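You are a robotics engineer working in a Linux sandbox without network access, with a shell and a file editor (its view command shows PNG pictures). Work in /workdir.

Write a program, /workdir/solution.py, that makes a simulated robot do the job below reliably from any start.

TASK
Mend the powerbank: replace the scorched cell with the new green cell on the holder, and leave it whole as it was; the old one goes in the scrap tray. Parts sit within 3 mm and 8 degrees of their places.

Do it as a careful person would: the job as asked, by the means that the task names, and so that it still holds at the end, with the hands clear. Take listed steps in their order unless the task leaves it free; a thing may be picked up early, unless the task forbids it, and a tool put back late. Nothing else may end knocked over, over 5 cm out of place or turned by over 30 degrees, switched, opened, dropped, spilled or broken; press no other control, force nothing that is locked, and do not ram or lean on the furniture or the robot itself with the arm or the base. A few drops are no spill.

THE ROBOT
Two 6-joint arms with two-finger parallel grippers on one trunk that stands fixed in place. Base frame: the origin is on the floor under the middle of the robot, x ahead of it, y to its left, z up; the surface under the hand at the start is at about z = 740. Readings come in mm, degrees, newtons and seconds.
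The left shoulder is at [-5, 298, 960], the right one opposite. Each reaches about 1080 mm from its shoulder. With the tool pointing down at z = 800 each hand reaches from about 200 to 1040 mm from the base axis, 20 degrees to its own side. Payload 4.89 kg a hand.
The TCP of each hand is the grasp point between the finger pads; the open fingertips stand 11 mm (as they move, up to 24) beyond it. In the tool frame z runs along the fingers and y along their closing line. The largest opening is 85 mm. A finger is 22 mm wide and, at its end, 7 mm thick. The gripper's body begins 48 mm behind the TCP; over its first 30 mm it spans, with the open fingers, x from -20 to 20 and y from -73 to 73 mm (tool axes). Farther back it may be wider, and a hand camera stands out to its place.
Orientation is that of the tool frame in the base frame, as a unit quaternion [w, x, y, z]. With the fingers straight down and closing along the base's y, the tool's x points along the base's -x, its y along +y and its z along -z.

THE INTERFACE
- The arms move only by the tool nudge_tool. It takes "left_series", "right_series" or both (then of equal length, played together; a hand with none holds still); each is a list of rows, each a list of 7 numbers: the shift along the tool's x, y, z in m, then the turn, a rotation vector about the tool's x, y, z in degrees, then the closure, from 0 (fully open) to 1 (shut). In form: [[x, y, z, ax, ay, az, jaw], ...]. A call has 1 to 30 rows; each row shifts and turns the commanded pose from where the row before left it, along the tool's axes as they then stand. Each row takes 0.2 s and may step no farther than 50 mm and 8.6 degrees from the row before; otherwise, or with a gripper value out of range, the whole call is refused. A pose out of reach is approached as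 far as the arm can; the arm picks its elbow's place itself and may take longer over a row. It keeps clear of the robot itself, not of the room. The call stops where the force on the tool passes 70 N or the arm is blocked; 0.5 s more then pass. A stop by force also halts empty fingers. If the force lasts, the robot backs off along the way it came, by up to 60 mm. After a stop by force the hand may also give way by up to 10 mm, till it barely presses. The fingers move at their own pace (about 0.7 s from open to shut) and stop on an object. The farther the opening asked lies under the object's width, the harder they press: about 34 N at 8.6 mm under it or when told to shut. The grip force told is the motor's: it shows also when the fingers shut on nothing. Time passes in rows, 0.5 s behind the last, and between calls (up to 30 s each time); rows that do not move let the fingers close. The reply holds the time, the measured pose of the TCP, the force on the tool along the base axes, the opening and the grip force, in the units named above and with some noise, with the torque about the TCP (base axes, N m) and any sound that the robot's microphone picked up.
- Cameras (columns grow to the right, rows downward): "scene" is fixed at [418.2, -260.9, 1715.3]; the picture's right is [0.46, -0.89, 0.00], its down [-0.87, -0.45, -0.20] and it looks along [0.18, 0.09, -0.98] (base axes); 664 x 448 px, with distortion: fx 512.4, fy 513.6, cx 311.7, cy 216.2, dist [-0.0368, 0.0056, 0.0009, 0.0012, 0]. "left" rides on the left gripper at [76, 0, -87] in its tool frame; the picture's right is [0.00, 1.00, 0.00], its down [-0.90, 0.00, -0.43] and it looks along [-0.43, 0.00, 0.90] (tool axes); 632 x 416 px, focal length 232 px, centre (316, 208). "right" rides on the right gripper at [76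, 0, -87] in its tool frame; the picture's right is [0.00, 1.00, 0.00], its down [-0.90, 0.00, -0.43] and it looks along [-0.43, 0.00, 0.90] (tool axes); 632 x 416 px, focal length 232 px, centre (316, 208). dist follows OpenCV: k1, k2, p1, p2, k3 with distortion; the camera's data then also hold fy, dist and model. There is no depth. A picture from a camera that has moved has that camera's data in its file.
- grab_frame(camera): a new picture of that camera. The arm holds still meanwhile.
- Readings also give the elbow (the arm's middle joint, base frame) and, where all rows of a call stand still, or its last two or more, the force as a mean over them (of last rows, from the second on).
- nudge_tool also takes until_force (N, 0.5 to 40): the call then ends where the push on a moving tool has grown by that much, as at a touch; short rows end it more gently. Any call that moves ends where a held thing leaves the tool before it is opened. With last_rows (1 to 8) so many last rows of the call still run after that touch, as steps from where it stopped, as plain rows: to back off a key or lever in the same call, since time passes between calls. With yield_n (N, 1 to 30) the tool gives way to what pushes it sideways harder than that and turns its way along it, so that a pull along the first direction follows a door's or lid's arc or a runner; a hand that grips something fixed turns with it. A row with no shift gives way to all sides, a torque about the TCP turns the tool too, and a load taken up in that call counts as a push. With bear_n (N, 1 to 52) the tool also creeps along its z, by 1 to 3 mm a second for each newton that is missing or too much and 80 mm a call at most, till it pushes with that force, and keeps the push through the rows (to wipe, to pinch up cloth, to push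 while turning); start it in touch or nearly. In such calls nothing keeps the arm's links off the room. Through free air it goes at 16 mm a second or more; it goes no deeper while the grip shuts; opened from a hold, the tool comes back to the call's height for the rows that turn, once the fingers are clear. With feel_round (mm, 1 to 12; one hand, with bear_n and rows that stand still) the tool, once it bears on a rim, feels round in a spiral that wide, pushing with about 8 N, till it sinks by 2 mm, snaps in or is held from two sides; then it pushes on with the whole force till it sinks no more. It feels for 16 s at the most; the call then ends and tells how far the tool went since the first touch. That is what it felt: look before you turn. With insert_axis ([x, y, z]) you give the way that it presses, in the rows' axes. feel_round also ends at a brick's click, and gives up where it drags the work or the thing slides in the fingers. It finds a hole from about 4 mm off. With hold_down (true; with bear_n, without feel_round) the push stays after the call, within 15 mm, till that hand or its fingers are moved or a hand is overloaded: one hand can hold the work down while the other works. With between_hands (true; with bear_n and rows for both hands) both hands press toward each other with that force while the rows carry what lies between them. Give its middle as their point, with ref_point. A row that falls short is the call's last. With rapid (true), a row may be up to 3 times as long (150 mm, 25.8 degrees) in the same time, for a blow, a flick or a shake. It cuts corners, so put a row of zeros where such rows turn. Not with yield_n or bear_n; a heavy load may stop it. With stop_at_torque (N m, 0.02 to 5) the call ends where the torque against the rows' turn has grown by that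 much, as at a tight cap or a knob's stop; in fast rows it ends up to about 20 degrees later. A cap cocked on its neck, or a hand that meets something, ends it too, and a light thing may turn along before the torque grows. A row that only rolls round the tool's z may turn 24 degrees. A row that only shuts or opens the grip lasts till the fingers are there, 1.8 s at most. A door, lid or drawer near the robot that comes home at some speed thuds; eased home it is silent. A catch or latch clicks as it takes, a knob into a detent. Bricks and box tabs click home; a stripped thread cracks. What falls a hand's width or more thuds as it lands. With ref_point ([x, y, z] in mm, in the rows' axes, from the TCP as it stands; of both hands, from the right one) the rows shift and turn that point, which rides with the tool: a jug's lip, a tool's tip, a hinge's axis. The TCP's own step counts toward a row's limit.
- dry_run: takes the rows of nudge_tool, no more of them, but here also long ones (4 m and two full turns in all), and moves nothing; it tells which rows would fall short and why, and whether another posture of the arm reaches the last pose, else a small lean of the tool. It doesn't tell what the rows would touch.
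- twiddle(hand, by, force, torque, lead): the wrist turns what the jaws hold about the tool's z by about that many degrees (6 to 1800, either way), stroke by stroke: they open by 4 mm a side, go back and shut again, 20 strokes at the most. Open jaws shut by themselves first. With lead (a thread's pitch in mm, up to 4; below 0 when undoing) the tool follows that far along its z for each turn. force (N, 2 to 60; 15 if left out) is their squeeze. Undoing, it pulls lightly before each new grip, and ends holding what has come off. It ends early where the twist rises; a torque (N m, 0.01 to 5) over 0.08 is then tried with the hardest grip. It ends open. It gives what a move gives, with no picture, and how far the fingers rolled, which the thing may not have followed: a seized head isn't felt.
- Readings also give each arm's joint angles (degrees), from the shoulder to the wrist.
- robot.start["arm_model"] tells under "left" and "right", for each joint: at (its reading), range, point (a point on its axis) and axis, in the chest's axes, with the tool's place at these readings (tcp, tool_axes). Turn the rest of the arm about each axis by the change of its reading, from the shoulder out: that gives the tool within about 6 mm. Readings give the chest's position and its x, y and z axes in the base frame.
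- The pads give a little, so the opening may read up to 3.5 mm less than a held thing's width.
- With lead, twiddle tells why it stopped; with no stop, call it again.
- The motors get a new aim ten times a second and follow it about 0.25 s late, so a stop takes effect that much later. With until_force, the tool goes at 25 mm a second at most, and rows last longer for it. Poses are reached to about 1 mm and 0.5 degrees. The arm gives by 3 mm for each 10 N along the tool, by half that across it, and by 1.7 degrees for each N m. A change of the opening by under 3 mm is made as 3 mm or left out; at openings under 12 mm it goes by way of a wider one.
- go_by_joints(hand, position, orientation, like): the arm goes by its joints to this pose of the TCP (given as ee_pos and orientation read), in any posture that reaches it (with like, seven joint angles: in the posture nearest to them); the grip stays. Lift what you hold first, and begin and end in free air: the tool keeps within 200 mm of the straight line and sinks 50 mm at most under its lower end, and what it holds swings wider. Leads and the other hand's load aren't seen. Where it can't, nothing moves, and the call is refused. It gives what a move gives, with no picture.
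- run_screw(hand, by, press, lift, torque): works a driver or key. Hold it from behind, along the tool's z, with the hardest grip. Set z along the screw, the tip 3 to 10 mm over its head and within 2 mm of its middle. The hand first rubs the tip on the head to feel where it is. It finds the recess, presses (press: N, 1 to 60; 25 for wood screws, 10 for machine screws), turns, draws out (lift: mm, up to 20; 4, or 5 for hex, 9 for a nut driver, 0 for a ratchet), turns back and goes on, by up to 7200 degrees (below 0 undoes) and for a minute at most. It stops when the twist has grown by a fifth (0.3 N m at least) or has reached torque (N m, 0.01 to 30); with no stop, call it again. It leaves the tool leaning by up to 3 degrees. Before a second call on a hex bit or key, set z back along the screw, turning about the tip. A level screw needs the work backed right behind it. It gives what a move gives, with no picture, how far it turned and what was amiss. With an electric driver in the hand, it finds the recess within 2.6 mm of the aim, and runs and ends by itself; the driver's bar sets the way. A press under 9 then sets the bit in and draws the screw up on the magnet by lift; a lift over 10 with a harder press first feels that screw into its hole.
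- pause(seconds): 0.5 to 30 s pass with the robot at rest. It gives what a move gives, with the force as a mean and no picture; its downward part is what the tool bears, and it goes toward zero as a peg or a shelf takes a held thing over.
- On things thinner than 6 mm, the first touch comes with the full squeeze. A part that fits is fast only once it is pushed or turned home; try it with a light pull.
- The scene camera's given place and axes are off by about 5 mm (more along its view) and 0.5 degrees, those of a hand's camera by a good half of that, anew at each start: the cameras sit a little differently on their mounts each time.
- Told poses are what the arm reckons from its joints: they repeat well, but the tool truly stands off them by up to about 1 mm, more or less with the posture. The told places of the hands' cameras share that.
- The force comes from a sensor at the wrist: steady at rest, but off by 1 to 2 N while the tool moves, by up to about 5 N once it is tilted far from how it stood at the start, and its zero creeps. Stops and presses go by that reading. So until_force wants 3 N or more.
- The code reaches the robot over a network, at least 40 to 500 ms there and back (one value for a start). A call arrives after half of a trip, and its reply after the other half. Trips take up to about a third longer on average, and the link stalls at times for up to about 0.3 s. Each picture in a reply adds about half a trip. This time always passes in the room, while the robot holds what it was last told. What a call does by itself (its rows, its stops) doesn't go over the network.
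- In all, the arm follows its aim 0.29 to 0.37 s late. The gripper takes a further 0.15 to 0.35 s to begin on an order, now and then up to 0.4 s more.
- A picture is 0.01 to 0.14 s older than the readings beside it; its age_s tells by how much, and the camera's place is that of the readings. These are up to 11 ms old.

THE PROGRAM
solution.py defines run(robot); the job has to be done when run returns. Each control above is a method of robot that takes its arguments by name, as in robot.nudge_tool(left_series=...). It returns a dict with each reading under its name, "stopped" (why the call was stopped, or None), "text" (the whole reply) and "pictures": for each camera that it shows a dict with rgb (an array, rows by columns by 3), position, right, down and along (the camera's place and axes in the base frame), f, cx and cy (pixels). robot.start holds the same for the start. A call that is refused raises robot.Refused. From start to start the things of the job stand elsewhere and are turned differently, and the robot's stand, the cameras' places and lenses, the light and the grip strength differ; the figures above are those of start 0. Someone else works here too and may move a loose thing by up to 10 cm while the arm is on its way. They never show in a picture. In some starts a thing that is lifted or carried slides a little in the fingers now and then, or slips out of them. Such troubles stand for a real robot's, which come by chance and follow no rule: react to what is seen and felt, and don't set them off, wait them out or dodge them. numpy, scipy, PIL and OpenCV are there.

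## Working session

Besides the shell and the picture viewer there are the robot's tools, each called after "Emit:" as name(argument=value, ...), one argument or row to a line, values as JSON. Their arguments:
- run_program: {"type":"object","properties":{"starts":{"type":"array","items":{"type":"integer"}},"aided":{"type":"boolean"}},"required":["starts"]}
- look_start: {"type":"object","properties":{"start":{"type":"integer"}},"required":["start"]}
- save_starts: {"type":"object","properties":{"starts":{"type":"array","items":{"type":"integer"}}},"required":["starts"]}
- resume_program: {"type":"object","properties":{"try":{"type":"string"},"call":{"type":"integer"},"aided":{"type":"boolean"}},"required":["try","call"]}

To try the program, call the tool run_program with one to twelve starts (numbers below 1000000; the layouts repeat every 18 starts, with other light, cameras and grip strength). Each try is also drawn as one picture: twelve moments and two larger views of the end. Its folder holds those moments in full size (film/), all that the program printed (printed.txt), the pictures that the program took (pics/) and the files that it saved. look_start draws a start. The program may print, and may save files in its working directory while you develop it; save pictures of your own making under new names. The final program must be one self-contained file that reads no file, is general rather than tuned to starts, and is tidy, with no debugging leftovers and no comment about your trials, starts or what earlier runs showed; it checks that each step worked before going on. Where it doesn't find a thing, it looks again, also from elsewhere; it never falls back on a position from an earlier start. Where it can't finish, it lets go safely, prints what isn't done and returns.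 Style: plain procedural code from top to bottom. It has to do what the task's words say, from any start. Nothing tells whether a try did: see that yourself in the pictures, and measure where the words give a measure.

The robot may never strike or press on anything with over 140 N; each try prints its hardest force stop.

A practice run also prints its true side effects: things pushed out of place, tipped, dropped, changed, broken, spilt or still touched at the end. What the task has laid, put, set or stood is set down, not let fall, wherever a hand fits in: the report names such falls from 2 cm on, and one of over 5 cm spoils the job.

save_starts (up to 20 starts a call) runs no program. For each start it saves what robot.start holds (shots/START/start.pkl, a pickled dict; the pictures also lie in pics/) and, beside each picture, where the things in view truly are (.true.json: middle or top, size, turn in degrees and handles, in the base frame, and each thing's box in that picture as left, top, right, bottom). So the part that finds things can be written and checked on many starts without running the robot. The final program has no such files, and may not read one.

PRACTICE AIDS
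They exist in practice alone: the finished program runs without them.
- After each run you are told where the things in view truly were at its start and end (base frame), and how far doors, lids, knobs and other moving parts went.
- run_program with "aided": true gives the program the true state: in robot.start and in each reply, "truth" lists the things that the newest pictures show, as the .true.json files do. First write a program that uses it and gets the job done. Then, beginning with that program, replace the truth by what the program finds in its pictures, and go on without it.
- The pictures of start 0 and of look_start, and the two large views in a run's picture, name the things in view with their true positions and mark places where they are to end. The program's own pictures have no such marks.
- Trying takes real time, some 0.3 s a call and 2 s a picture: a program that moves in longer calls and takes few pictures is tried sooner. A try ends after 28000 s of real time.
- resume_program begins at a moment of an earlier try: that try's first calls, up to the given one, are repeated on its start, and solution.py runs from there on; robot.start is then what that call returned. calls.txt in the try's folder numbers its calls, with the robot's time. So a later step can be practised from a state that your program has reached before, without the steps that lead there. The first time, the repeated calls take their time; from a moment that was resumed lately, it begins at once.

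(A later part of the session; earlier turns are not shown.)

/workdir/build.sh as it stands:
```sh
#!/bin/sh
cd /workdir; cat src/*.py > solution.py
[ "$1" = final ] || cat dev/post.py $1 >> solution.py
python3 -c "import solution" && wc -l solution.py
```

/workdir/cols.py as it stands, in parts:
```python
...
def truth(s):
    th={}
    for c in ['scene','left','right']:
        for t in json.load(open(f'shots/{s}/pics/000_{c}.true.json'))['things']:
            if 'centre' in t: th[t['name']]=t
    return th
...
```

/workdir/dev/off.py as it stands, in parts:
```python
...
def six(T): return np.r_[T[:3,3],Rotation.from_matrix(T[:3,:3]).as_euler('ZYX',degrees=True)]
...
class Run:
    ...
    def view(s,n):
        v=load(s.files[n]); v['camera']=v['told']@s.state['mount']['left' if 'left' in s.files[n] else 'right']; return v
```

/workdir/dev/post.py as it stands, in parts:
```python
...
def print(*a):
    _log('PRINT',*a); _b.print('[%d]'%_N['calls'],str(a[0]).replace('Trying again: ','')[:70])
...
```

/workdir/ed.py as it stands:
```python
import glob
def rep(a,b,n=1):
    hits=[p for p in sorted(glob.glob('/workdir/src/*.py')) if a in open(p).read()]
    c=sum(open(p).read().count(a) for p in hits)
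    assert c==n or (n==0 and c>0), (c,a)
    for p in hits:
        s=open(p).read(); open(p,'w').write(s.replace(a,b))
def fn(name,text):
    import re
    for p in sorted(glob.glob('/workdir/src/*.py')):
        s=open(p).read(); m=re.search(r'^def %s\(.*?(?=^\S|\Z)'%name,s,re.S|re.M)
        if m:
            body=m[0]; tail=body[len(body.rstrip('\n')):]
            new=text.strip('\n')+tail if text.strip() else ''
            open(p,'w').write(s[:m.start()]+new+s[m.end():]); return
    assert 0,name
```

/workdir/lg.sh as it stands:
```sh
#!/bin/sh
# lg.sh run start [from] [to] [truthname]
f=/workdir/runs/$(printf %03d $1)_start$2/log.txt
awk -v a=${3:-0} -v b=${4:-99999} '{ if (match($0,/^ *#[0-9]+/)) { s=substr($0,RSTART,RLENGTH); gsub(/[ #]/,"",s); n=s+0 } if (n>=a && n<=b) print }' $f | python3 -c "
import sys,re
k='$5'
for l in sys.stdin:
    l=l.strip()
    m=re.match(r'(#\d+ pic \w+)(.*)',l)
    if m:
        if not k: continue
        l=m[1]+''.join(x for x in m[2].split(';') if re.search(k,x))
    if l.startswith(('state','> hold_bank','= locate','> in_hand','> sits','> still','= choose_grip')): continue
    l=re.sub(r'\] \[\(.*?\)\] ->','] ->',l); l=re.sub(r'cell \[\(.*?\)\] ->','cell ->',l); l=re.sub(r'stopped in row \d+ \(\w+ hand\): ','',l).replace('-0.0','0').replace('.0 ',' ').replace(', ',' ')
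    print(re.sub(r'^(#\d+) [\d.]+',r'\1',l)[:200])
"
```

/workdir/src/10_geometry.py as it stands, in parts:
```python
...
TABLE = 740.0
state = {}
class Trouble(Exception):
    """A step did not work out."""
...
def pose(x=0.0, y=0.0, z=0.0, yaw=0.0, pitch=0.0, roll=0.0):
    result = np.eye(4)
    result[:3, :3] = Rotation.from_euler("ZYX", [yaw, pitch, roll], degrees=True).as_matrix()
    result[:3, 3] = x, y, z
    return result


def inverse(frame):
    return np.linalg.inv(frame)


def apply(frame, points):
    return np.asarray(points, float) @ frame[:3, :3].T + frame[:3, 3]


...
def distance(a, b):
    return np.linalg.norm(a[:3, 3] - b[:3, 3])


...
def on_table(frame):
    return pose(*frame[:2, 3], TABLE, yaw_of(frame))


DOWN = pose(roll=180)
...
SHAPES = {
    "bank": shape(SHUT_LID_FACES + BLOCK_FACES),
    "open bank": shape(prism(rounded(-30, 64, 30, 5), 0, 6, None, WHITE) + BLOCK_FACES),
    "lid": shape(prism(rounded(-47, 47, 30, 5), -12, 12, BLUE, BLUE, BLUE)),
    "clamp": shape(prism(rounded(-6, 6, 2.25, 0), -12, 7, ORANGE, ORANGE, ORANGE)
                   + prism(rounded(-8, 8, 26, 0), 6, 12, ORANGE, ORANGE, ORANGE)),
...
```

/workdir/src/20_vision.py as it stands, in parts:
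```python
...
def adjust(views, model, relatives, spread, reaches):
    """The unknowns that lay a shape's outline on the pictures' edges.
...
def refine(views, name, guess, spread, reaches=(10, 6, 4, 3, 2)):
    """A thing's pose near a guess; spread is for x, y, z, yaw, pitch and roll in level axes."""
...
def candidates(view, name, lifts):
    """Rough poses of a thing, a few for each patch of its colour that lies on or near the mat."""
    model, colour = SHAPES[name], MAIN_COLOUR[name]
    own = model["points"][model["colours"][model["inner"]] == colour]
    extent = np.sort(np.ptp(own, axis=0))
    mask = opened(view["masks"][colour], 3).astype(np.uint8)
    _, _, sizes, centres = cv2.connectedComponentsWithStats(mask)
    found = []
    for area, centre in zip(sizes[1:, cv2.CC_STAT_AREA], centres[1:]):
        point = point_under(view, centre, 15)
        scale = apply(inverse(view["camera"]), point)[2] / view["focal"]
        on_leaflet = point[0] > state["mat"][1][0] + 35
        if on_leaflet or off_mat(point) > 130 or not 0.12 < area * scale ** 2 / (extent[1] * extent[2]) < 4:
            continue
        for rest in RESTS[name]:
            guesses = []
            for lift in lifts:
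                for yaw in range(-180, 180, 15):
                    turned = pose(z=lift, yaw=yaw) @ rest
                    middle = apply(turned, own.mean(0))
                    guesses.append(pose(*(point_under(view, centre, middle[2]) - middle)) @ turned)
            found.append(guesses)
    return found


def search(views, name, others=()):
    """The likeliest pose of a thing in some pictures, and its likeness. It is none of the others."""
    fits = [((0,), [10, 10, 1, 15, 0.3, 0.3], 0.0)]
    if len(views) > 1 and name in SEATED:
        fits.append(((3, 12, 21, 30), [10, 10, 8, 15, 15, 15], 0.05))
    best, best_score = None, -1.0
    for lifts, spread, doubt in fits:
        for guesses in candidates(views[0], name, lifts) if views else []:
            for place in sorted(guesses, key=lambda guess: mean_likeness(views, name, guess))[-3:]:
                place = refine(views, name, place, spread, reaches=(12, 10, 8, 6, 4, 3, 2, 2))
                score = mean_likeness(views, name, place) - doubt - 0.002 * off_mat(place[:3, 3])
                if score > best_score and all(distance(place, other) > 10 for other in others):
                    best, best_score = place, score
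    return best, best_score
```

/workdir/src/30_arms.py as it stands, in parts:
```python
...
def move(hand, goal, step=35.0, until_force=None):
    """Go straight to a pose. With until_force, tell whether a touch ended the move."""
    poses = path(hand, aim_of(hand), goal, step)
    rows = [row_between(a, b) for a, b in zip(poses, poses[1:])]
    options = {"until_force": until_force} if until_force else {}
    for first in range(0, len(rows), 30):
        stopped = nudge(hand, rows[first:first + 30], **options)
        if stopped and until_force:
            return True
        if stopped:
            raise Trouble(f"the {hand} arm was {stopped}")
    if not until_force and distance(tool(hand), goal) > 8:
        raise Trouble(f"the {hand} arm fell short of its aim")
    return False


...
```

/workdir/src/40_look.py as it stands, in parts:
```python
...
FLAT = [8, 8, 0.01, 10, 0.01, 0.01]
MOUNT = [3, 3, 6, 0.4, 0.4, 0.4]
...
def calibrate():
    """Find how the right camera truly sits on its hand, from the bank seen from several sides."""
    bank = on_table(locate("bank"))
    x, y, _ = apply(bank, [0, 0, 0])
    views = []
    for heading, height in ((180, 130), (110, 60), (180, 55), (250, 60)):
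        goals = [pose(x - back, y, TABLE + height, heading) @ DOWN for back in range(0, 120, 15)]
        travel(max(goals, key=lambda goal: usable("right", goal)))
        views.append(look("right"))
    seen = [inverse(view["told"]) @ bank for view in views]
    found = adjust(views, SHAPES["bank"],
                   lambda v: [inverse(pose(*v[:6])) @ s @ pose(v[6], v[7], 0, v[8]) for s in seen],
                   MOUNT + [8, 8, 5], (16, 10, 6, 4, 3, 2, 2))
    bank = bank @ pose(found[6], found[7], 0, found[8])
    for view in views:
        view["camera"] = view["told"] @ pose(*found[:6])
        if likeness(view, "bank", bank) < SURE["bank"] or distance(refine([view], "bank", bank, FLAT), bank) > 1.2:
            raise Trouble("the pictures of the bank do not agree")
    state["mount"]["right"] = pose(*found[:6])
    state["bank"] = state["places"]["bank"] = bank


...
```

View /workdir/view/a.png

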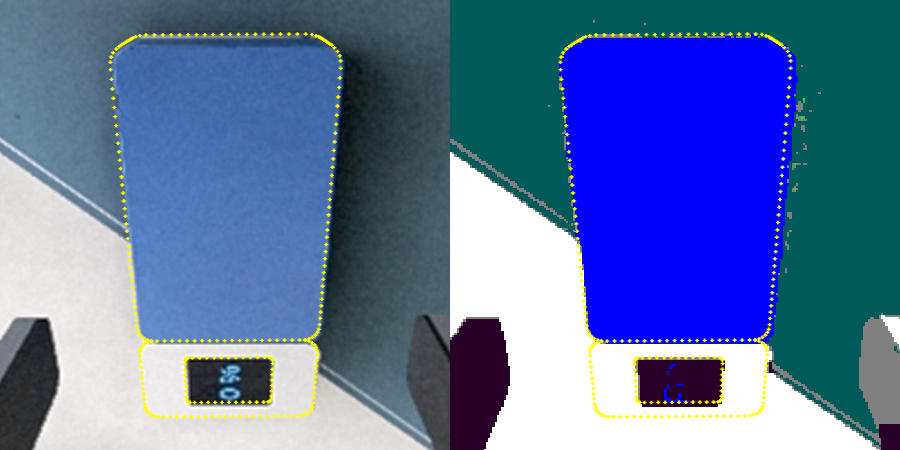

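```bash
cd /workdir && ./lg.sh 12 1 0 40 | grep '~\|= search' | head -9; cat > t7.py <<'EOF'
exec(open('dev/off.py').read())
for s in (1,2,3,4):
    R=Run(12,s)
    end=[int(re.match(r' *#(\d+)',l)[1]) for l in R.lines if re.search(r'#\d+.* w (59|60)\.\d [2-5]\d',l)][0]
    ns=[n for n in R.files if n<end and 'right' in R.files[n]]
    V=[R.view(n) for n in ns]; B=on_table(R.truth[ns[0]]['pb'])
    print(s,six(B)[[0,1,3]],'run mount',six(R.state['mount']['right']),ns)
    for tag,sel,sp in [('cal',V[3:7],MOUNT),('cal wide',V[3:7],[6,6,9,1.5,1.5,1.5]),('all',V,MOUNT),('all wide',V,[6,6,9,1.5,1.5,1.5])]:
        seen=[inverse(v['told'])@B for v in sel]
        f=adjust(sel,SHAPES['bank'],lambda v:[inverse(pose(*v[:6]))@x@pose(v[6],v[7],0,v[8]) for x in seen],sp+[8,8,5],(16,10,6,4,3,2,2))
        for v in V: v['camera']=v['told']@pose(*f[:6])
        b=B@pose(f[6],f[7],0,f[8])
        print('  ',tag,f,np.array([distance(refine([v],'bank',b,FLAT),b) for v in V]).round(1))
EOF
python3 t7.py
```

```text
= search [v3] bank [] -> [(698.5 -29.1 739 -76.7 -0.1 0),0.94]
= search [v5,v7] bank [] -> [(698.9 -28.2 737.4 -76.9 -0.1 0.0),0.96]
~ refine bank [v9] d (0 0.1 0 0.1 0 0.0) like 0.96
~ refine bank [v11] d (0 0 0 0.1 0 0.0) like 0.94
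~ refine bank [v13] d (-0.1 -0.1 0 -0.1 0 0) like 0.92
~ refine bank [v16] d (0 0.2 0 0 0 0) like 0.95
= search [v19,v21] bank [] -> [(694.8 -28.1 740.1 -77 -0.1 0),0.96]
~ refine bank [v25] d (0.1 -0.2 0 0.1 0 0) like 0.95
= search [v36,v38] bank [] -> [(688.6 -21.3 740.3 -50.1 -0.1 0.0),0.65]
1 [697. -29. -77.] run mount [-0.73 -0.88 -4.38  0.11  0.21  0.44] [3, 5, 7, 9, 11, 13, 16, 19, 21, 23, 25]
   cal [-0.74 -0.89 -4.38  0.12  0.22  0.44 -1.42 -1.86 -0.07] [2.2 0.3 0.2 0.1 0.  0.1 0.2 0.3 0.2 2.2 0.4]
   cal wide [-0.9  -0.77 -4.42  0.11  0.27  0.48 -1.42 -1.87 -0.05] [2.6 0.3 0.2 0.1 0.1 0.1 0.2 0.3 0.3 2.6 0.4]
   all [ 0.28 -0.88 -4.32  0.43 -0.16  0.45 -1.28 -1.86 -0.46] [0.4 0.  0.3 0.1 0.1 0.2 0.2 0.1 0.1 0.2 0.2]
   all wide [ 0.34 -0.75 -4.33  0.46 -0.18  0.49 -1.28 -1.87 -0.51] [0.4 0.  0.3 0.1 0.1 0.2 0.2 0.1 0.1 0.2 0.2]
2 [ 734. -213.  -75.] run mount [ 3.77  1.35 -1.42 -0.08  0.03  0.25] [3, 5, 7, 9, 11, 13, 16, 19, 21, 23, 27]
   cal [ 3.77  1.35 -1.42 -0.08  0.03  0.25  0.52 -0.68 -0.03] [0.5 0.3 0.1 0.2 0.1 0.1 0.1 0.2 0.2 0.5 0.4]
   cal wide [ 3.6   1.44 -1.45 -0.23  0.08  0.29  0.52 -0.69  0.13] [0.1 0.4 0.1 0.2 0.1 0.1 0.1 0.3 0.1 0.2 0.5]
   all [ 3.61  1.51 -1.33 -0.05  0.05  0.34  0.58 -0.72 -0.03] [0.1 0.3 0.1 0.1 0.2 0.1 0.1 0.2 0.2 0.2 0.4]
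   all wide [ 3.62  1.53 -1.34 -0.04  0.05  0.35  0.58 -0.72 -0.04] [0.1 0.3 0.1 0.1 0.2 0.1 0.1 0.2 0.2 0.1 0.4]
3 [ 608. -210.  -91.] run mount [0.64 0.27 3.18 0.17 0.38 0.09] [3, 5, 7, 9, 11, 13, 16, 19, 21, 23, 27]
   cal [ 0.64  0.27  3.18  0.17  0.38  0.09 -0.98  0.26 -0.04] [1.4 0.1 0.2 0.1 0.1 0.3 0.  0.2 0.1 2.  0.2]
   cal wide [ 0.61  0.26  3.18  0.2   0.39  0.09 -1.    0.26 -0.08] [1.5 0.1 0.2 0.1 0.1 0.3 0.  0.1 0.1 2.1 0.2]
   all [ 1.4  -0.18  3.13  0.27  0.08 -0.03 -0.8   0.21 -0.21] [0.2 0.1 0.3 0.2 0.5 0.2 0.1 0.1 0.2 0.6 0.1]
   all wide [ 1.42 -0.15  3.13  0.29  0.07 -0.02 -0.81  0.22 -0.23] [0.2 0.1 0.3 0.2 0.5 0.2 0.1 0.1 0.2 0.6 0.1]
4 [ 788. -145. -128.] run mount [ 2.26 -1.28  0.11 -0.04  0.06 -0.12] [3, 5, 7, 9, 11, 13, 16, 19, 21, 23, 25]
   cal [ 2.26 -1.28  0.11 -0.04  0.06 -0.12  0.5  -0.14 -0.11] [0.5 0.3 0.6 0.2 0.1 0.3 0.1 0.1 0.6 0.7 0.5]
   cal wide [ 2.   -1.33  0.09 -0.2   0.15 -0.13  0.5  -0.15  0.08] [0.9 0.4 0.7 0.2 0.1 0.3 0.1 0.3 0.7 1.  0.5]
   all [ 2.61 -1.18  0.37  0.35 -0.03 -0.09  0.5  -0.26 -0.55] [0.3 0.  0.1 0.2 0.1 0.2 0.1 0.2 0.2 0.2 0.4]
   all wide [ 2.63 -1.17  0.37  0.37 -0.04 -0.09  0.49 -0.26 -0.57] [0.4 0.  0.1 0.2 0.1 0.2 0.1 0.2 0.2 0.3 0.4]
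```

```bash
cd /workdir && python3 - <<'EOF'
from ed import *
rep('''    extent = np.sort(np.ptp(own, axis=0))
''','''    extent = np.sort(np.ptp(own, axis=0))
    own_middle = [(own[:, 0].min() + own[:, 0].max()) / 2, 0, own[:, 2].mean()]
''')
rep('middle = apply(turned, own.mean(0))','middle = apply(turned, own_middle)')
rep('''                place = refine(views, name, place, spread, reaches=(12, 10, 8, 6, 4, 3, 2, 2))
''','''                place = refine(views, name, place, spread, reaches=(14, 14, 10, 10, 6, 4, 3, 2))
''')
rep('''    x, y, _ = apply(bank, [0, 0, 0])
    views = []
    for heading, height in ((180, 130), (110, 60), (180, 55), (250, 60)):
        goals = [pose(x - back, y, TABLE + height, heading) @ DOWN for back in range(0, 120, 15)]
''','''    x, y, _ = bank[:3, 3]
    inward = 130 if y < state["mat"][:, 1].mean() else -130
    views = []
    for heading, height, side in ((110, 60, 0), (180, 55, 0), (250, 60, 0), (180, 270, inward)):
        goals = [pose(x - back, y + side, TABLE + height, heading) @ DOWN for back in range(0, 120, 15)]
''')
rep('''        if stopped and until_force:
            return True
''','''        if stopped and "left the tool" in stopped:
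            raise Trouble("the load is slipping from the fingers")
        if stopped and until_force:
            return True
''')
EOF
./build.sh; cat > sm.py <<'EOF'
import sys,re,glob,numpy as np
for d in sorted([d for a in sys.argv[1:] for d in glob.glob('/workdir/runs/%03d_start*'%int(a))],key=lambda d:(d.split('_')[0],int(d.split('start')[1]))):
    L=open(d+'/log.txt').read().split('\n'); o=[]; like={}; ctx=''; st=0
    for i,l in enumerate(L):
        m=re.match(r' *> (sits|still_there)',l)
        if m and i+1<len(L):
            for k in L[i+1:i+4]:
                r=re.search(r'~ refine (.*?) \[.*d \((.*)\) like (.*)',k)
                if r:
                    like.setdefault(m[1][:2]+':'+r[1][:4].strip(),[]).append(np.mean([float(x) for x in r[3].split()]))
                    if m[1]!='sits': st=max(st,np.hypot(*map(float,r[2].split()[:2])))
                    break
        m=re.search(r'= search \[v\d+,v\d+\] (.*?) \[.*,([-\d.]+)\]',l)
        if m: like.setdefault('lo:'+m[1][:4].strip(),[]).append(float(m[2]))
        m=re.search(r'~ held (.*?) like ([-\d.]+)',l)
        if m: like.setdefault('he:'+m[1][:4].strip(),[]).append(float(m[2])); ctx=m[1][:3]
        m=re.search(r'#\d+ \S+ r \(\S+ \S+ (\S+) .*F \[(.*?)\].*(TOUCH|snap)',l)
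        if m and ctx: o.append(ctx+'@%.1f'%(float(m[1])-740) if m[3]=='TOUCH' else 'F%.0f'%np.hypot(*eval(m[2])[:2]))
        if '> sits' in l or 'PRINT' in l: ctx=''
        if 'leant' in l or 'thud' in l or 'blocked' in l: o.append('!!'+l.split()[0])
    low=sorted((min(v),k) for k,v in like.items())[:4]
    print(d.split('/')[-1].replace('_start','/'),'OK' if any('is mended' in l for l in L) else 'FAIL','re%d'%sum('Trying again' in l for l in L),*o,'|',*['%s %.2f'%(k,v) for v,k in low],'| mv %.1f'%st)
EOF
python3 sm.py 12
```

```text
1396 solution.py
012/1 OK re3 new@32.6 cla@35.2 F7 lid@30.7 F6 | si:good 0.52 he:new 0.57 lo:old 0.64 lo:bank 0.65 | mv 4.3
012/2 OK re2 new@32.8 cla@36.7 F1 lid@31.2 F5 | he:new 0.67 st:new 0.72 si:old 0.79 si:good 0.80 | mv 0.8
012/3 OK re0 new@33.5 cla@36.0 F4 lid@30.5 F4 | he:new 0.63 st:new 0.73 si:old 0.74 si:new 0.79 | mv 0.7
012/4 OK re0 new@33.2 cla@36.6 F6 lid@52.8 lid@30.1 F4 | he:new 0.62 st:new 0.65 si:new 0.76 lo:new 0.76 | mv 1.3
```

Emit:
run_program(
  starts=[5,6,7,8],
  aided=true,
)

```text
start 5: the program ran to its end; ended at 267 s after 187 calls; force stops 0; side effects: none; picture: runs/013_start5/film.png
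truly, at the start (base frame, mm): powerbank middle [536.0, -155.0, 755.0], turned -76.0 degrees; green cell middle [455.0, -339.0, 749.0], turned -91.0 degrees; powerbank lid middle [540.0, -172.0, 758.0], turned -76.0 degrees; scrap tray top [716.0, -111.0, 743.0], turned -43.0 degrees; black charger box middle [555.0, 140.0, 753.0], turned -96.0 degrees; orange cable box middle [675.0, 140.0, 749.0], turned -96.0 degrees; scrap tray middle [716.0, -111.0, 754.0], turned 137.0 degrees; brown mailer right inner wall middle [565.0, 241.0, 741.0], turned to 0.0 degrees (shut 90.0, open 0.0); holder middle [641.0, -371.0, 747.0], turned -60.0 degrees; brown mailer right wall top middle [565.0, 275.0, 741.0], turned to 0.0 degrees (shut 90.0, open 0.0); brown mailer right outer wall middle [565.0, 310.0, 741.0], turned to -0.0 degrees (shut 90.0, open 0.0); brown mailer right front ear middle [476.0, 319.0, 741.0], turned to -0.0 degrees (shut 90.0, open 0.0); brown mailer right back ear middle [654.0, 319.0, 741.0], turned to -0.0 degrees (shut 90.0, open 0.0)
truly, at the end (base frame, mm): powerbank middle [536.0, -155.0, 755.0], turned -76.0 degrees; powerbank lid middle [540.0, -172.0, 758.0], turned -76.0 degrees; scorched cell middle [716.0, -112.0, 753.0], turned -88.0 degrees; scrap tray top [716.0, -111.0, 743.0], turned -43.0 degrees; scrap tray middle [716.0, -111.0, 754.0], turned 137.0 degrees; holder middle [641.0, -371.0, 747.0], turned -60.0 degrees; black charger box middle [555.0, 140.0, 753.0], turned -96.0 degrees; orange cable box middle [675.0, 140.0, 749.0], turned -96.0 degrees; powerbank leaflet middle [959.0, -138.0, 873.0], turned -88.0 degrees
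truly, parts that move: brown mailer right inner wall turns from 90 (shut) to 0 (open) degrees: 0 at the start, 0 to 0 on the way, 0 at the end; brown mailer right wall top turns from 90 (shut) to 0 (open) degrees: 0 at the start, 0 to 0 on the way, 0 at the end; brown mailer right outer wall turns from 90 (shut) to 0 (open) degrees: -0 at the start, -0 to -0 on the way, -0 at the end; brown mailer right front ear turns from 90 (shut) to 0 (open) degrees: -0 at the start, -0 to -0 on the way, -0 at the end; brown mailer right back ear turns from 90 (shut) to 0 (open) degrees: -0 at the start, -0 to -0 on the way, -0 at the end; brown mailer front wall turns from 90 (shut) to 0 (open) degrees: 0 at the start, 0 to 0 on the way, 0 at the end; brown mailer back wall turns from 90 (shut) to 0 (open) degrees: -0 at the start, -0 to -0 on the way, -0 at the end; brown mailer right lid wing turns from 90 (shut) to 0 (open) degrees: 0 at the start, 0 to 0 on the way, 0 at the end
[186] The powerbank is mended.

start 6: the program ran to its end; ended at 285 s after 198 calls; force stops 0; side effects: none; picture: runs/013_start6/film.png
truly, at the start (base frame, mm): powerbank middle [774.0, -103.0, 755.0], turned -71.0 degrees; green cell middle [635.0, -294.0, 749.0], turned 102.0 degrees; powerbank lid middle [779.0, -119.0, 758.0], turned -71.0 degrees; scrap tray top [843.0, -276.0, 743.0], turned 13.0 degrees; black charger box middle [705.0, 140.0, 753.0], turned -96.0 degrees; holder middle [803.0, -429.0, 747.0], turned -86.0 degrees; brown mailer right inner wall middle [715.0, 241.0, 741.0], turned to 0.0 degrees (shut 90.0, open 0.0); orange cable box middle [825.0, 140.0, 749.0], turned -96.0 degrees; brown mailer right wall top middle [715.0, 275.0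, 741.0], turned to 0.0 degrees (shut 90.0, open 0.0); brown mailer right front ear middle [626.0, 319.0, 741.0], turned to -0.0 degrees (shut 90.0, open 0.0); scrap tray middle [843.0, -276.0, 754.0], turned -167.0 degrees; brown mailer right outer wall middle [715.0, 310.0, 741.0], turned to -0.0 degrees (shut 90.0, open 0.0); brown mailer right back ear middle [804.0, 319.0, 741.0], turned to -0.0 degrees (shut 90.0, open 0.0)
truly, at the end (base frame, mm): powerbank middle [774.0, -104.0, 755.0], turned -71.0 degrees; powerbank lid middle [779.0, -120.0, 758.0], turned -72.0 degrees; scorched cell middle [846.0, -277.0, 753.0], turned -77.0 degrees; scrap tray top [843.0, -276.0, 743.0], turned 13.0 degrees; scrap tray middle [843.0, -276.0, 754.0], turned -167.0 degrees; powerbank leaflet middle [1052.0, -179.0, 873.0], turned -89.0 degrees; brown mailer right front ear middle [626.0, 319.0, 741.0], turned to -0.0 degrees (shut 90.0, open 0.0); orange cable box middle [825.0, 140.0, 749.0], turned -96.0 degrees; black charger box middle [705.0, 140.0, 753.0], turned -96.0 degrees; holder middle [803.0, -429.0, 747.0], turned -86.0 degrees; brown mailer right inner wall middle [715.0, 241.0, 741.0], turned to 0.0 degrees (shut 90.0, open 0.0); brown mailer right wall top middle [715.0, 275.0, 741.0], turned to 0.0 degrees (shut 90.0, open 0.0); brown mailer right outer wall middle [715.0, 310.0, 741.0], turned to -0.0 degrees (shut 90.0, open 0.0); brown mailer front wall middle [625.0, 440.0, 741.0], turned to 0.0 degrees (shut 90.0, open 0.0); brown mailer middle [715.0, 440.0, 741.0], turned -90.0 degrees; brown mailer right back ear middle [804.0, 319.0, 741.0], turned to -0.0 degrees (shut 90.0, open 0.0)
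truly, parts that move: brown mailer right inner wall turns from 90 (shut) to 0 (open) degrees: 0 at the start, 0 to 0 on the way, 0 at the end; brown mailer right wall top turns from 90 (shut) to 0 (open) degrees: 0 at the start, 0 to 0 on the way, 0 at the end; brown mailer right front ear turns from 90 (shut) to 0 (open) degrees: -0 at the start, -0 to -0 on the way, -0 at the end; brown mailer right outer wall turns from 90 (shut) to 0 (open) degrees: -0 at the start, -0 to -0 on the way, -0 at the end; brown mailer right back ear turns from 90 (shut) to 0 (open) degrees: -0 at the start, -0 to -0 on the way, -0 at the end; brown mailer front wall turns from 90 (shut) to 0 (open) degrees: 0 at the start, 0 to 0 on the way, 0 at the end; brown mailer left front ear turns from 90 (shut) to 0 (open) degrees: -0 at the start, -0 to -0 on the way, -0 at the end; brown mailer right lid wing turns from 90 (shut) to 0 (open) degrees: 0 at the start, 0 to 0 on the way, 0 at the end
[197] The powerbank is mended.

start 7: the program ran to its end; ended at 397 s after 229 calls; force stops 0; side effects: none; picture: runs/013_start7/film.png
truly, at the start (base frame, mm): powerbank middle [576.0, -111.0, 755.0], turned -157.0 degrees; green cell middle [417.0, -186.0, 749.0], turned -98.0 degrees; powerbank lid middle [560.0, -118.0, 758.0], turned -157.0 degrees; scrap tray top [663.0, -376.0, 743.0], turned 99.0 degrees; orange cable box middle [625.0, 140.0, 749.0], turned -96.0 degrees; black charger box middle [505.0, 140.0, 753.0], turned -96.0 degrees; scrap tray middle [663.0, -376.0, 754.0], turned -81.0 degrees; holder middle [473.0, -365.0, 747.0], turned -72.0 degrees; brown mailer right inner wall middle [515.0, 241.0, 741.0], turned to 0.0 degrees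 (shut 90.0, open 0.0); brown mailer right wall top middle [515.0, 275.0, 741.0], turned to 0.0 degrees (shut 90.0, open 0.0); brown mailer right back ear middle [604.0, 319.0, 741.0], turned to -0.0 degrees (shut 90.0, open 0.0); powerbank leaflet middle [852.0, -181.0, 873.0], turned -87.0 degrees; brown mailer right lid wing middle [695.0, 330.0, 741.0], turned to 0.0 degrees (shut 90.0, open 0.0); brown mailer right outer wall middle [515.0, 310.0, 741.0], turned to -0.0 degrees (shut 90.0, open 0.0)
truly, at the end (base frame, mm): powerbank middle [576.0, -111.0, 755.0], turned -157.0 degrees; powerbank lid middle [560.0, -117.0, 758.0], turned -157.0 degrees; scorched cell middle [662.0, -376.0, 753.0], turned -126.0 degrees; scrap tray top [663.0, -376.0, 743.0], turned 99.0 degrees; black charger box middle [505.0, 140.0, 753.0], turned -96.0 degrees; powerbank leaflet middle [852.0, -181.0, 873.0], turned -87.0 degrees; scrap tray middle [663.0, -376.0, 754.0], turned -81.0 degrees; holder middle [473.0, -365.0, 747.0], turned -72.0 degrees; orange cable box middle [625.0, 140.0, 749.0], turned -96.0 degrees
truly, parts that move: brown mailer right inner wall turns from 90 (shut) to 0 (open) degrees: 0 at the start, 0 to 0 on the way, 0 at the end; brown mailer right wall top turns from 90 (shut) to 0 (open) degrees: 0 at the start, 0 to 0 on the way, 0 at the end; brown mailer right back ear turns from 90 (shut) to 0 (open) degrees: -0 at the start, -0 to -0 on the way, -0 at the end; brown mailer right lid wing turns from 90 (shut) to 0 (open) degrees: 0 at the start, 0 to 0 on the way, 0 at the end; brown mailer right outer wall turns from 90 (shut) to 0 (open) degrees: -0 at the start, -0 to -0 on the way, -0 at the end; brown mailer back wall turns from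 90 (shut) to 0 (open) degrees: -0 at the start, -0 to -0 on the way, -0 at the end; brown mailer lid turns from 90 (shut) to 0 (open) degrees: -0 at the start, -0 to -0 on the way, -0 at the end; brown mailer right front ear turns from 90 (shut) to 0 (open) degrees: -0 at the start, -0 to -0 on the way, -0 at the end
[228] The powerbank is mended.

start 8: the program ran to its end; ended at 340 s after 222 calls; force stops 0; side effects: none; picture: runs/013_start8/film.png
truly, at the start (base frame, mm): powerbank middle [804.0, -224.0, 755.0], turned -117.0 degrees; green cell middle [624.0, -153.0, 749.0], turned -81.0 degrees; powerbank lid middle [796.0, -239.0, 758.0], turned -117.0 degrees; scrap tray top [789.0, -406.0, 743.0], turned 77.0 degrees; black charger box middle [655.0, 90.0, 753.0], turned -96.0 degrees; holder middle [596.0, -401.0, 747.0], turned -67.0 degrees; brown mailer right inner wall middle [665.0, 191.0, 741.0], turned to 0.0 degrees (shut 90.0, open 0.0); brown mailer right front ear middle [576.0, 269.0, 741.0], turned to -0.0 degrees (shut 90.0, open 0.0); brown mailer right wall top middle [665.0, 225.0, 741.0], turned to 0.0 degrees (shut 90.0, open 0.0); brown mailer right outer wall middle [665.0, 260.0, 741.0], turned to -0.0 degrees (shut 90.0, open 0.0); orange cable box middle [775.0, 90.0, 749.0], turned -96.0 degrees; brown mailer right back ear middle [754.0, 269.0, 741.0], turned to -0.0 degrees (shut 90.0, open 0.0); scrap tray middle [789.0, -406.0, 754.0], turned -103.0 degrees; brown mailer front wall middle [575.0, 390.0, 741.0], turned to 0.0 degrees (shut 90.0, open 0.0); brown mailer middle [665.0, 390.0, 741.0], turned -90.0 degrees; brown mailer right lid wing middle [845.0, 280.0, 741.0], turned to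 0.0 degrees (shut 90.0, open 0.0)
truly, at the end (base frame, mm): powerbank middle [804.0, -224.0, 755.0], turned -117.0 degrees; powerbank lid middle [796.0, -239.0, 758.0], turned -117.0 degrees; scorched cell middle [795.0, -407.0, 753.0], turned -103.0 degrees; scrap tray top [789.0, -406.0, 743.0], turned 77.0 degrees; scrap tray middle [789.0, -406.0, 754.0], turned -103.0 degrees; powerbank leaflet middle [1025.0, -171.0, 873.0], turned -76.0 degrees; brown mailer right front ear middle [576.0, 269.0, 741.0], turned to -0.0 degrees (shut 90.0, open 0.0); holder middle [596.0, -401.0, 747.0], turned -67.0 degrees; brown mailer right wall top middle [665.0, 225.0, 741.0], turned to 0.0 degrees (shut 90.0, open 0.0); brown mailer right outer wall middle [665.0, 260.0, 741.0], turned to -0.0 degrees (shut 90.0, open 0.0); brown mailer right inner wall middle [665.0, 191.0, 741.0], turned to 0.0 degrees (shut 90.0, open 0.0); black charger box middle [655.0, 90.0, 753.0], turned -96.0 degrees; brown mailer middle [665.0, 390.0, 741.0], turned -90.0 degrees; orange cable box middle [775.0, 90.0, 749.0], turned -96.0 degrees; brown mailer right back ear middle [754.0, 269.0, 741.0], turned to -0.0 degrees (shut 90.0, open 0.0); brown mailer back wall middle [756.0, 390.0, 741.0], turned to -0.0 degrees (shut 90.0, open 0.0)
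truly, parts that move: brown mailer right inner wall turns from 90 (shut) to 0 (open) degrees: 0 at the start, 0 to 0 on the way, 0 at the end; brown mailer right front ear turns from 90 (shut) to 0 (open) degrees: -0 at the start, -0 to -0 on the way, -0 at the end; brown mailer right wall top turns from 90 (shut) to 0 (open) degrees: 0 at the start, 0 to 0 on the way, 0 at the end; brown mailer right outer wall turns from 90 (shut) to 0 (open) degrees: -0 at the start, -0 to -0 on the way, -0 at the end; brown mailer right back ear turns from 90 (shut) to 0 (open) degrees: -0 at the start, -0 to -0 on the way, -0 at the end; brown mailer front wall turns from 90 (shut) to 0 (open) degrees: 0 at the start, 0 to 0 on the way, 0 at the end; brown mailer right lid wing turns from 90 (shut) to 0 (open) degrees: 0 at the start, 0 to 0 on the way, 0 at the end; brown mailer left front ear turns from 90 (shut) to 0 (open) degrees: -0 at the start, -0 to -0 on the way, -0 at the end
[221] The powerbank is mended.
```

Emit:
run_program(
  starts=[9,10,11,12,13],
  aided=true,
)

```text
start 9: the program ran to its end; ended at 288 s after 216 calls; force stops 0; side effects: none; picture: runs/014_start9/film.png
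truly, at the start (base frame, mm): powerbank middle [604.0, -125.0, 755.0], turned -91.0 degrees; green cell middle [747.0, -172.0, 749.0], turned 15.0 degrees; powerbank lid middle [604.0, -142.0, 758.0], turned -91.0 degrees; scrap tray top [763.0, -364.0, 743.0], turned 89.0 degrees; holder middle [584.0, -366.0, 747.0], turned -111.0 degrees; scrap tray middle [763.0, -364.0, 754.0], turned -91.0 degrees; black charger box middle [605.0, 140.0, 753.0], turned -96.0 degrees; orange cable box middle [725.0, 140.0, 749.0], turned -96.0 degrees; brown mailer right inner wall middle [615.0, 241.0, 741.0], turned to 0.0 degrees (shut 90.0, open 0.0); brown mailer right wall top middle [615.0, 275.0, 741.0], turned to 0.0 degrees (shut 90.0, open 0.0); brown mailer right outer wall middle [615.0, 310.0, 741.0], turned to -0.0 degrees (shut 90.0, open 0.0); brown mailer right front ear middle [526.0, 319.0, 741.0], turned to -0.0 degrees (shut 90.0, open 0.0); brown mailer right back ear middle [704.0, 319.0, 741.0], turned to -0.0 degrees (shut 90.0, open 0.0)
truly, at the end (base frame, mm): powerbank middle [605.0, -126.0, 755.0], turned -91.0 degrees; powerbank lid middle [605.0, -143.0, 758.0], turned -91.0 degrees; scorched cell middle [765.0, -365.0, 753.0], turned -92.0 degrees; scrap tray top [763.0, -364.0, 743.0], turned 89.0 degrees; holder middle [584.0, -366.0, 747.0], turned -111.0 degrees; scrap tray middle [763.0, -364.0, 754.0], turned -91.0 degrees; black charger box middle [605.0, 140.0, 753.0], turned -96.0 degrees; orange cable box middle [725.0, 140.0, 749.0], turned -96.0 degrees; powerbank leaflet middle [987.0, -167.0, 873.0], turned -97.0 degrees
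truly, parts that move: brown mailer right inner wall turns from 90 (shut) to 0 (open) degrees: 0 at the start, 0 to 0 on the way, 0 at the end; brown mailer right wall top turns from 90 (shut) to 0 (open) degrees: 0 at the start, 0 to 0 on the way, 0 at the end; brown mailer right outer wall turns from 90 (shut) to 0 (open) degrees: -0 at the start, -0 to -0 on the way, -0 at the end; brown mailer right front ear turns from 90 (shut) to 0 (open) degrees: -0 at the start, -0 to -0 on the way, -0 at the end; brown mailer right back ear turns from 90 (shut) to 0 (open) degrees: -0 at the start, -0 to -0 on the way, -0 at the end; brown mailer front wall turns from 90 (shut) to 0 (open) degrees: 0 at the start, 0 to 0 on the way, 0 at the end; brown mailer back wall turns from 90 (shut) to 0 (open) degrees: -0 at the start, -0 to -0 on the way, -0 at the end; brown mailer right lid wing turns from 90 (shut) to 0 (open) degrees: 0 at the start, 0 to 0 on the way, 0 at the end
[215] The powerbank is mended.

start 10: the program ran to its end; ended at 282 s after 192 calls; force stops 0; side effects: none; picture: runs/014_start10/film.png
truly, at the start (base frame, mm): powerbank middle [837.0, -12.0, 755.0], turned -27.0 degrees; green cell middle [637.0, -313.0, 749.0], turned -156.0 degrees; powerbank lid middle [852.0, -20.0, 758.0], turned -27.0 degrees; scrap tray top [755.0, -179.0, 743.0], turned 97.0 degrees; holder middle [725.0, -398.0, 747.0], turned -103.0 degrees; black charger box middle [705.0, 140.0, 753.0], turned -96.0 degrees; scrap tray middle [755.0, -179.0, 754.0], turned -83.0 degrees; brown mailer right inner wall middle [715.0, 241.0, 741.0], turned to 0.0 degrees (shut 90.0, open 0.0); brown mailer right front ear middle [626.0, 319.0,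 741.0], turned to -0.0 degrees (shut 90.0, open 0.0); brown mailer right wall top middle [715.0, 275.0, 741.0], turned to 0.0 degrees (shut 90.0, open 0.0); brown mailer right outer wall middle [715.0, 310.0, 741.0], turned to -0.0 degrees (shut 90.0, open 0.0); orange cable box middle [825.0, 140.0, 749.0], turned -96.0 degrees; brown mailer right back ear middle [804.0, 319.0, 741.0], turned to -0.0 degrees (shut 90.0, open 0.0); brown mailer front wall middle [625.0, 440.0, 741.0], turned to 0.0 degrees (shut 90.0, open 0.0); brown mailer middle [715.0, 440.0, 741.0], turned -90.0 degrees; powerbank leaflet middle [1091.0, -211.0, 873.0], turned -104.0 degrees
truly, at the end (base frame, mm): powerbank middle [857.0, -55.0, 755.0], turned -44.0 degrees; green cell middle [879.0, -56.0, 751.0], turned -44.0 degrees; green cell middle [637.0, -313.0, 749.0], turned -156.0 degrees; cell clamp middle [678.0, -71.0, 752.0], turned -44.0 degrees; powerbank lid middle [869.0, -296.0, 752.0], turned -44.0 degrees; scorched cell middle [860.0, -76.0, 751.0], turned -44.0 degrees; scrap tray top [755.0, -179.0, 743.0], turned 97.0 degrees; orange cable box middle [825.0, 140.0, 749.0], turned -96.0 degrees; black charger box middle [705.0, 140.0, 753.0], turned -96.0 degrees; scrap tray middle [755.0, -179.0, 754.0], turned -83.0 degrees; powerbank leaflet middle [1091.0, -211.0, 873.0], turned -104.0 degrees; holder middle [725.0, -398.0, 747.0], turned -103.0 degrees
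truly, parts that move: brown mailer right inner wall turns from 90 (shut) to 0 (open) degrees: 0 at the start, 0 to 0 on the way, 0 at the end; brown mailer right front ear turns from 90 (shut) to 0 (open) degrees: -0 at the start, -0 to -0 on the way, -0 at the end; brown mailer right wall top turns from 90 (shut) to 0 (open) degrees: 0 at the start, 0 to 0 on the way, 0 at the end; brown mailer right outer wall turns from 90 (shut) to 0 (open) degrees: -0 at the start, -0 to -0 on the way, -0 at the end; brown mailer right back ear turns from 90 (shut) to 0 (open) degrees: -0 at the start, -0 to -0 on the way, -0 at the end; brown mailer front wall turns from 90 (shut) to 0 (open) degrees: 0 at the start, 0 to 0 on the way, 0 at the end; brown mailer right lid wing turns from 90 (shut) to 0 (open) degrees: 0 at the start, 0 to 0 on the way, 0 at the end; brown mailer back wall turns from 90 (shut) to 0 (open) degrees: -0 at the start, -0 to -0 on the way, -0 at the end
[101] the open bank is no longer where it was.
[121] the open bank is no longer where it was.
[135] the open bank is no longer where it was.
[149] the open bank is no longer where it was.
[163] the open bank is no longer where it was.
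[177] the open bank is no longer where it was.
[191] Stopped: the open bank is no longer where it was. Not done: find the s

start 11: the program ran to its end; ended at 321 s after 189 calls; force stops 0; side effects: none; picture: runs/014_start11/film.png
truly, at the start (base frame, mm): powerbank middle [756.0, -106.0, 755.0], turned -75.0 degrees; green cell middle [599.0, -300.0, 752.0], turned 166.0 degrees; powerbank lid middle [761.0, -122.0, 758.0], turned -75.0 degrees; scrap tray top [606.0, -194.0, 743.0], turned -103.0 degrees; black charger box middle [605.0, 140.0, 753.0], turned -96.0 degrees; orange cable box middle [725.0, 140.0, 749.0], turned -96.0 degrees; brown mailer right inner wall middle [615.0, 241.0, 741.0], turned to 0.0 degrees (shut 90.0, open 0.0); brown mailer right wall top middle [615.0, 275.0, 741.0], turned to 0.0 degrees (shut 90.0, open 0.0); brown mailer right outer wall middle [615.0, 310.0, 741.0], turned to -0.0 degrees (shut 90.0, open 0.0); holder middle [639.0, -350.0, 747.0], turned -56.0 degrees; brown mailer right back ear middle [704.0, 319.0, 741.0], turned to -0.0 degrees (shut 90.0, open 0.0); scrap tray middle [606.0, -194.0, 754.0], turned 77.0 degrees; brown mailer right front ear middle [526.0, 319.0, 741.0], turned to -0.0 degrees (shut 90.0, open 0.0); brown mailer right lid wing middle [795.0, 330.0, 741.0], turned to 0.0 degrees (shut 90.0, open 0.0); brown mailer middle [615.0, 440.0, 741.0], turned -90.0 degrees; brown mailer back wall middle [706.0, 440.0, 741.0], turned to -0.0 degrees (shut 90.0, open 0.0)
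truly, at the end (base frame, mm): powerbank middle [758.0, -106.0, 755.0], turned -75.0 degrees; powerbank lid middle [762.0, -123.0, 758.0], turned -75.0 degrees; scorched cell middle [604.0, -195.0, 753.0], turned -58.0 degrees; scrap tray top [606.0, -194.0, 743.0], turned -103.0 degrees; powerbank leaflet middle [974.0, -138.0, 873.0], turned -76.0 degrees; scrap tray middle [606.0, -194.0, 754.0], turned 77.0 degrees; brown mailer right front ear middle [526.0, 319.0, 741.0], turned to -0.0 degrees (shut 90.0, open 0.0); black charger box middle [605.0, 140.0, 753.0], turned -96.0 degrees; brown mailer right inner wall middle [615.0, 241.0, 741.0], turned to 0.0 degrees (shut 90.0, open 0.0); holder middle [639.0, -350.0, 747.0], turned -56.0 degrees; brown mailer right wall top middle [615.0, 275.0, 741.0], turned to 0.0 degrees (shut 90.0, open 0.0); brown mailer right outer wall middle [615.0, 310.0, 741.0], turned to -0.0 degrees (shut 90.0, open 0.0); orange cable box middle [725.0, 140.0, 749.0], turned -96.0 degrees; brown mailer front wall middle [525.0, 440.0, 741.0], turned to 0.0 degrees (shut 90.0, open 0.0); brown mailer right back ear middle [704.0, 319.0, 741.0], turned to -0.0 degrees (shut 90.0, open 0.0); brown mailer middle [615.0, 440.0, 741.0], turned -90.0 degrees
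truly, parts that move: brown mailer right inner wall turns from 90 (shut) to 0 (open) degrees: 0 at the start, 0 to 0 on the way, 0 at the end; brown mailer right wall top turns from 90 (shut) to 0 (open) degrees: 0 at the start, 0 to 0 on the way, 0 at the end; brown mailer right outer wall turns from 90 (shut) to 0 (open) degrees: -0 at the start, -0 to -0 on the way, -0 at the end; brown mailer right back ear turns from 90 (shut) to 0 (open) degrees: -0 at the start, -0 to -0 on the way, -0 at the end; brown mailer right front ear turns from 90 (shut) to 0 (open) degrees: -0 at the start, -0 to -0 on the way, -0 at the end; brown mailer right lid wing turns from 90 (shut) to 0 (open) degrees: 0 at the start, 0 to 0 on the way, 0 at the end; brown mailer back wall turns from 90 (shut) to 0 (open) degrees: -0 at the start, -0 to -0 on the way, -0 at the end; brown mailer front wall turns from 90 (shut) to 0 (open) degrees: 0 at the start, 0 to 0 on the way, 0 at the end
[188] The powerbank is mended.

start 12: the program ran to its end; ended at 326 s after 222 calls; force stops 0; side effects: none; picture: runs/014_start12/film.png
truly, at the start (base frame, mm): powerbank middle [651.0, -98.0, 755.0], turned -154.0 degrees; green cell middle [656.0, -388.0, 749.0], turned -163.0 degrees; powerbank lid middle [635.0, -105.0, 758.0], turned -154.0 degrees; scrap tray top [771.0, -301.0, 743.0], turned -91.0 degrees; holder middle [641.0, -289.0, 747.0], turned -86.0 degrees; black charger box middle [655.0, 140.0, 753.0], turned -96.0 degrees; brown mailer right inner wall middle [665.0, 241.0, 741.0], turned to 0.0 degrees (shut 90.0, open 0.0); orange cable box middle [775.0, 140.0, 749.0], turned -96.0 degrees; scrap tray middle [771.0, -301.0, 754.0], turned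 89.0 degrees; brown mailer right wall top middle [665.0, 275.0, 741.0], turned to 0.0 degrees (shut 90.0, open 0.0); brown mailer right front ear middle [576.0, 319.0, 741.0], turned to -0.0 degrees (shut 90.0, open 0.0)
truly, at the end (base frame, mm): powerbank middle [651.0, -97.0, 755.0], turned -154.0 degrees; powerbank lid middle [636.0, -105.0, 758.0], turned -154.0 degrees; scorched cell middle [771.0, -301.0, 753.0], turned -137.0 degrees; scrap tray top [771.0, -301.0, 743.0], turned -91.0 degrees; holder middle [641.0, -289.0, 747.0], turned -86.0 degrees; scrap tray middle [771.0, -301.0, 754.0], turned 89.0 degrees; black charger box middle [655.0, 140.0, 753.0], turned -96.0 degrees; brown mailer right inner wall middle [665.0, 241.0, 741.0], turned to 0.0 degrees (shut 90.0, open 0.0); powerbank leaflet middle [983.0, -106.0, 873.0], turned -85.0 degrees; orange cable box middle [775.0, 140.0, 749.0], turned -96.0 degrees
truly, parts that move: brown mailer right inner wall turns from 90 (shut) to 0 (open) degrees: 0 at the start, 0 to 0 on the way, 0 at the end; brown mailer right wall top turns from 90 (shut) to 0 (open) degrees: 0 at the start, 0 to 0 on the way, 0 at the end; brown mailer right front ear turns from 90 (shut) to 0 (open) degrees: -0 at the start, -0 to -0 on the way, -0 at the end; brown mailer right outer wall turns from 90 (shut) to 0 (open) degrees: -0 at the start, -0 to -0 on the way, -0 at the end; brown mailer front wall turns from 90 (shut) to 0 (open) degrees: 0 at the start, 0 to 0 on the way, 0 at the end; brown mailer right back ear turns from 90 (shut) to 0 (open) degrees: -0 at the start, -0 to -0 on the way, -0 at the end; brown mailer left front ear turns from 90 (shut) to 0 (open) degrees: -0 at the start, -0 to -0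 on the way, -0 at the end; brown mailer right lid wing turns from 90 (shut) to 0 (open) degrees: 0 at the start, 0 to 0 on the way, 0 at the end
[221] The powerbank is mended.

start 13: the program ran to its end; ended at 371 s after 229 calls; force stops 0; side effects: none; picture: runs/014_start13/film.png
truly, at the start (base frame, mm): powerbank middle [799.0, -95.0, 755.0], turned -111.0 degrees; green cell middle [730.0, -280.0, 749.0], turned -91.0 degrees; powerbank lid middle [793.0, -111.0, 758.0], turned -111.0 degrees; scrap tray top [626.0, -118.0, 743.0], turned 61.0 degrees; black charger box middle [655.0, 140.0, 753.0], turned -96.0 degrees; holder middle [624.0, -381.0, 747.0], turned -57.0 degrees; brown mailer right inner wall middle [665.0, 241.0, 741.0], turned to 0.0 degrees (shut 90.0, open 0.0); scrap tray middle [626.0, -118.0, 754.0], turned -119.0 degrees; brown mailer right wall top middle [665.0, 275.0, 741.0], turned to 0.0 degrees (shut 90.0, open 0.0); brown mailer right front ear middle [576.0, 319.0, 741.0], turned to -0.0 degrees (shut 90.0, open 0.0); orange cable box middle [775.0, 140.0, 749.0], turned -96.0 degrees; brown mailer right outer wall middle [665.0, 310.0, 741.0], turned to -0.0 degrees (shut 90.0, open 0.0); brown mailer right back ear middle [754.0, 319.0, 741.0], turned to -0.0 degrees (shut 90.0, open 0.0)
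truly, at the end (base frame, mm): powerbank middle [798.0, -95.0, 755.0], turned -111.0 degrees; powerbank lid middle [792.0, -111.0, 758.0], turned -111.0 degrees; scorched cell middle [626.0, -118.0, 753.0], turned -119.0 degrees; scrap tray top [626.0, -118.0, 743.0], turned 61.0 degrees; scrap tray middle [626.0, -118.0, 754.0], turned -119.0 degrees; powerbank leaflet middle [1054.0, -232.0, 873.0], turned -94.0 degrees; brown mailer right front ear middle [576.0, 319.0, 741.0], turned to -0.0 degrees (shut 90.0, open 0.0); orange cable box middle [775.0, 140.0, 749.0], turned -96.0 degrees; black charger box middle [655.0, 140.0, 753.0], turned -96.0 degrees; brown mailer right inner wall middle [665.0, 241.0, 741.0], turned to 0.0 degrees (shut 90.0, open 0.0); brown mailer right wall top middle [665.0, 275.0, 741.0], turned to 0.0 degrees (shut 90.0, open 0.0); brown mailer right outer wall middle [665.0, 310.0, 741.0], turned to -0.0 degrees (shut 90.0, open 0.0); brown mailer front wall middle [575.0, 440.0, 741.0], turned to 0.0 degrees (shut 90.0, open 0.0); holder middle [624.0, -381.0, 747.0], turned -57.0 degrees; brown mailer middle [665.0, 440.0, 741.0], turned -90.0 degrees; brown mailer right back ear middle [754.0, 319.0, 741.0], turned to -0.0 degrees (shut 90.0, open 0.0)
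truly, parts that move: brown mailer right inner wall turns from 90 (shut) to 0 (open) degrees: 0 at the start, 0 to 0 on the way, 0 at the end; brown mailer right wall top turns from 90 (shut) to 0 (open) degrees: 0 at the start, 0 to 0 on the way, 0 at the end; brown mailer right front ear turns from 90 (shut) to 0 (open) degrees: -0 at the start, -0 to -0 on the way, -0 at the end; brown mailer right outer wall turns from 90 (shut) to 0 (open) degrees: -0 at the start, -0 to -0 on the way, -0 at the end; brown mailer right back ear turns from 90 (shut) to 0 (open) degrees: -0 at the start, -0 to -0 on the way, -0 at the end; brown mailer front wall turns from 90 (shut) to 0 (open) degrees: 0 at the start, 0 to 0 on the way, 0 at the end; brown mailer left front ear turns from 90 (shut) to 0 (open) degrees: -0 at the start, -0 to -0 on the way, -0 at the end; brown mailer right lid wing turns from 90 (shut) to 0 (open) degrees: 0 at the start, 0 to 0 on the way, 0 at the end
[228] The powerbank is mended.
```

```bash
cd /workdir && python3 sm.py 13 14
```

```text
013/5 OK re0 new@33.2 cla@35.7 F4 lid@30.1 F3 | he:new 0.65 si:old 0.66 si:good 0.69 he:clam 0.70 | mv 0.8
013/6 OK re0 new@33.0 cla@38.6 F3 lid@53.1 lid@30.5 F7 | he:new 0.63 st:new 0.73 si:good 0.74 he:clam 0.75 | mv 1.3
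013/7 OK re0 new@33.1 cla@36.7 F5 lid@58.7 lid@36.0 F2 | he:new 0.63 si:new 0.71 si:good 0.73 st:new 0.74 | mv 0.7
013/8 OK re0 new@33.1 cla@36.2 F6 lid@30.9 F6 | he:new 0.68 st:new 0.71 si:good 0.77 si:old 0.79 | mv 0.6
014/9 OK re0 new@33.6 cla@36.4 F6 lid@52.2 lid@29.8 F2 | he:new 0.66 si:good 0.71 si:new 0.71 si:old 0.75 | mv 0.8
014/10 FAIL re6 | lo:open 0.15 st:open 0.81 si:lid 0.89 si:clam 0.91 | mv 3.9
014/11 OK re0 new@33.7 cla@33.1 F6 lid@30.7 F5 | he:new 0.61 lo:old 0.65 st:new 0.70 si:old 0.72 | mv 0.7
014/12 OK re0 new@33.0 cla@36.3 F2 lid@30.0 F2 | he:new 0.66 st:new 0.75 si:good 0.77 si:old 0.78 | mv 0.5
014/13 OK re0 new@34.0 cla@35.9 F3 lid@53.9 lid@31.3 F4 | he:new 0.62 st:new 0.66 si:old 0.73 si:good 0.74 | mv 0.8
```

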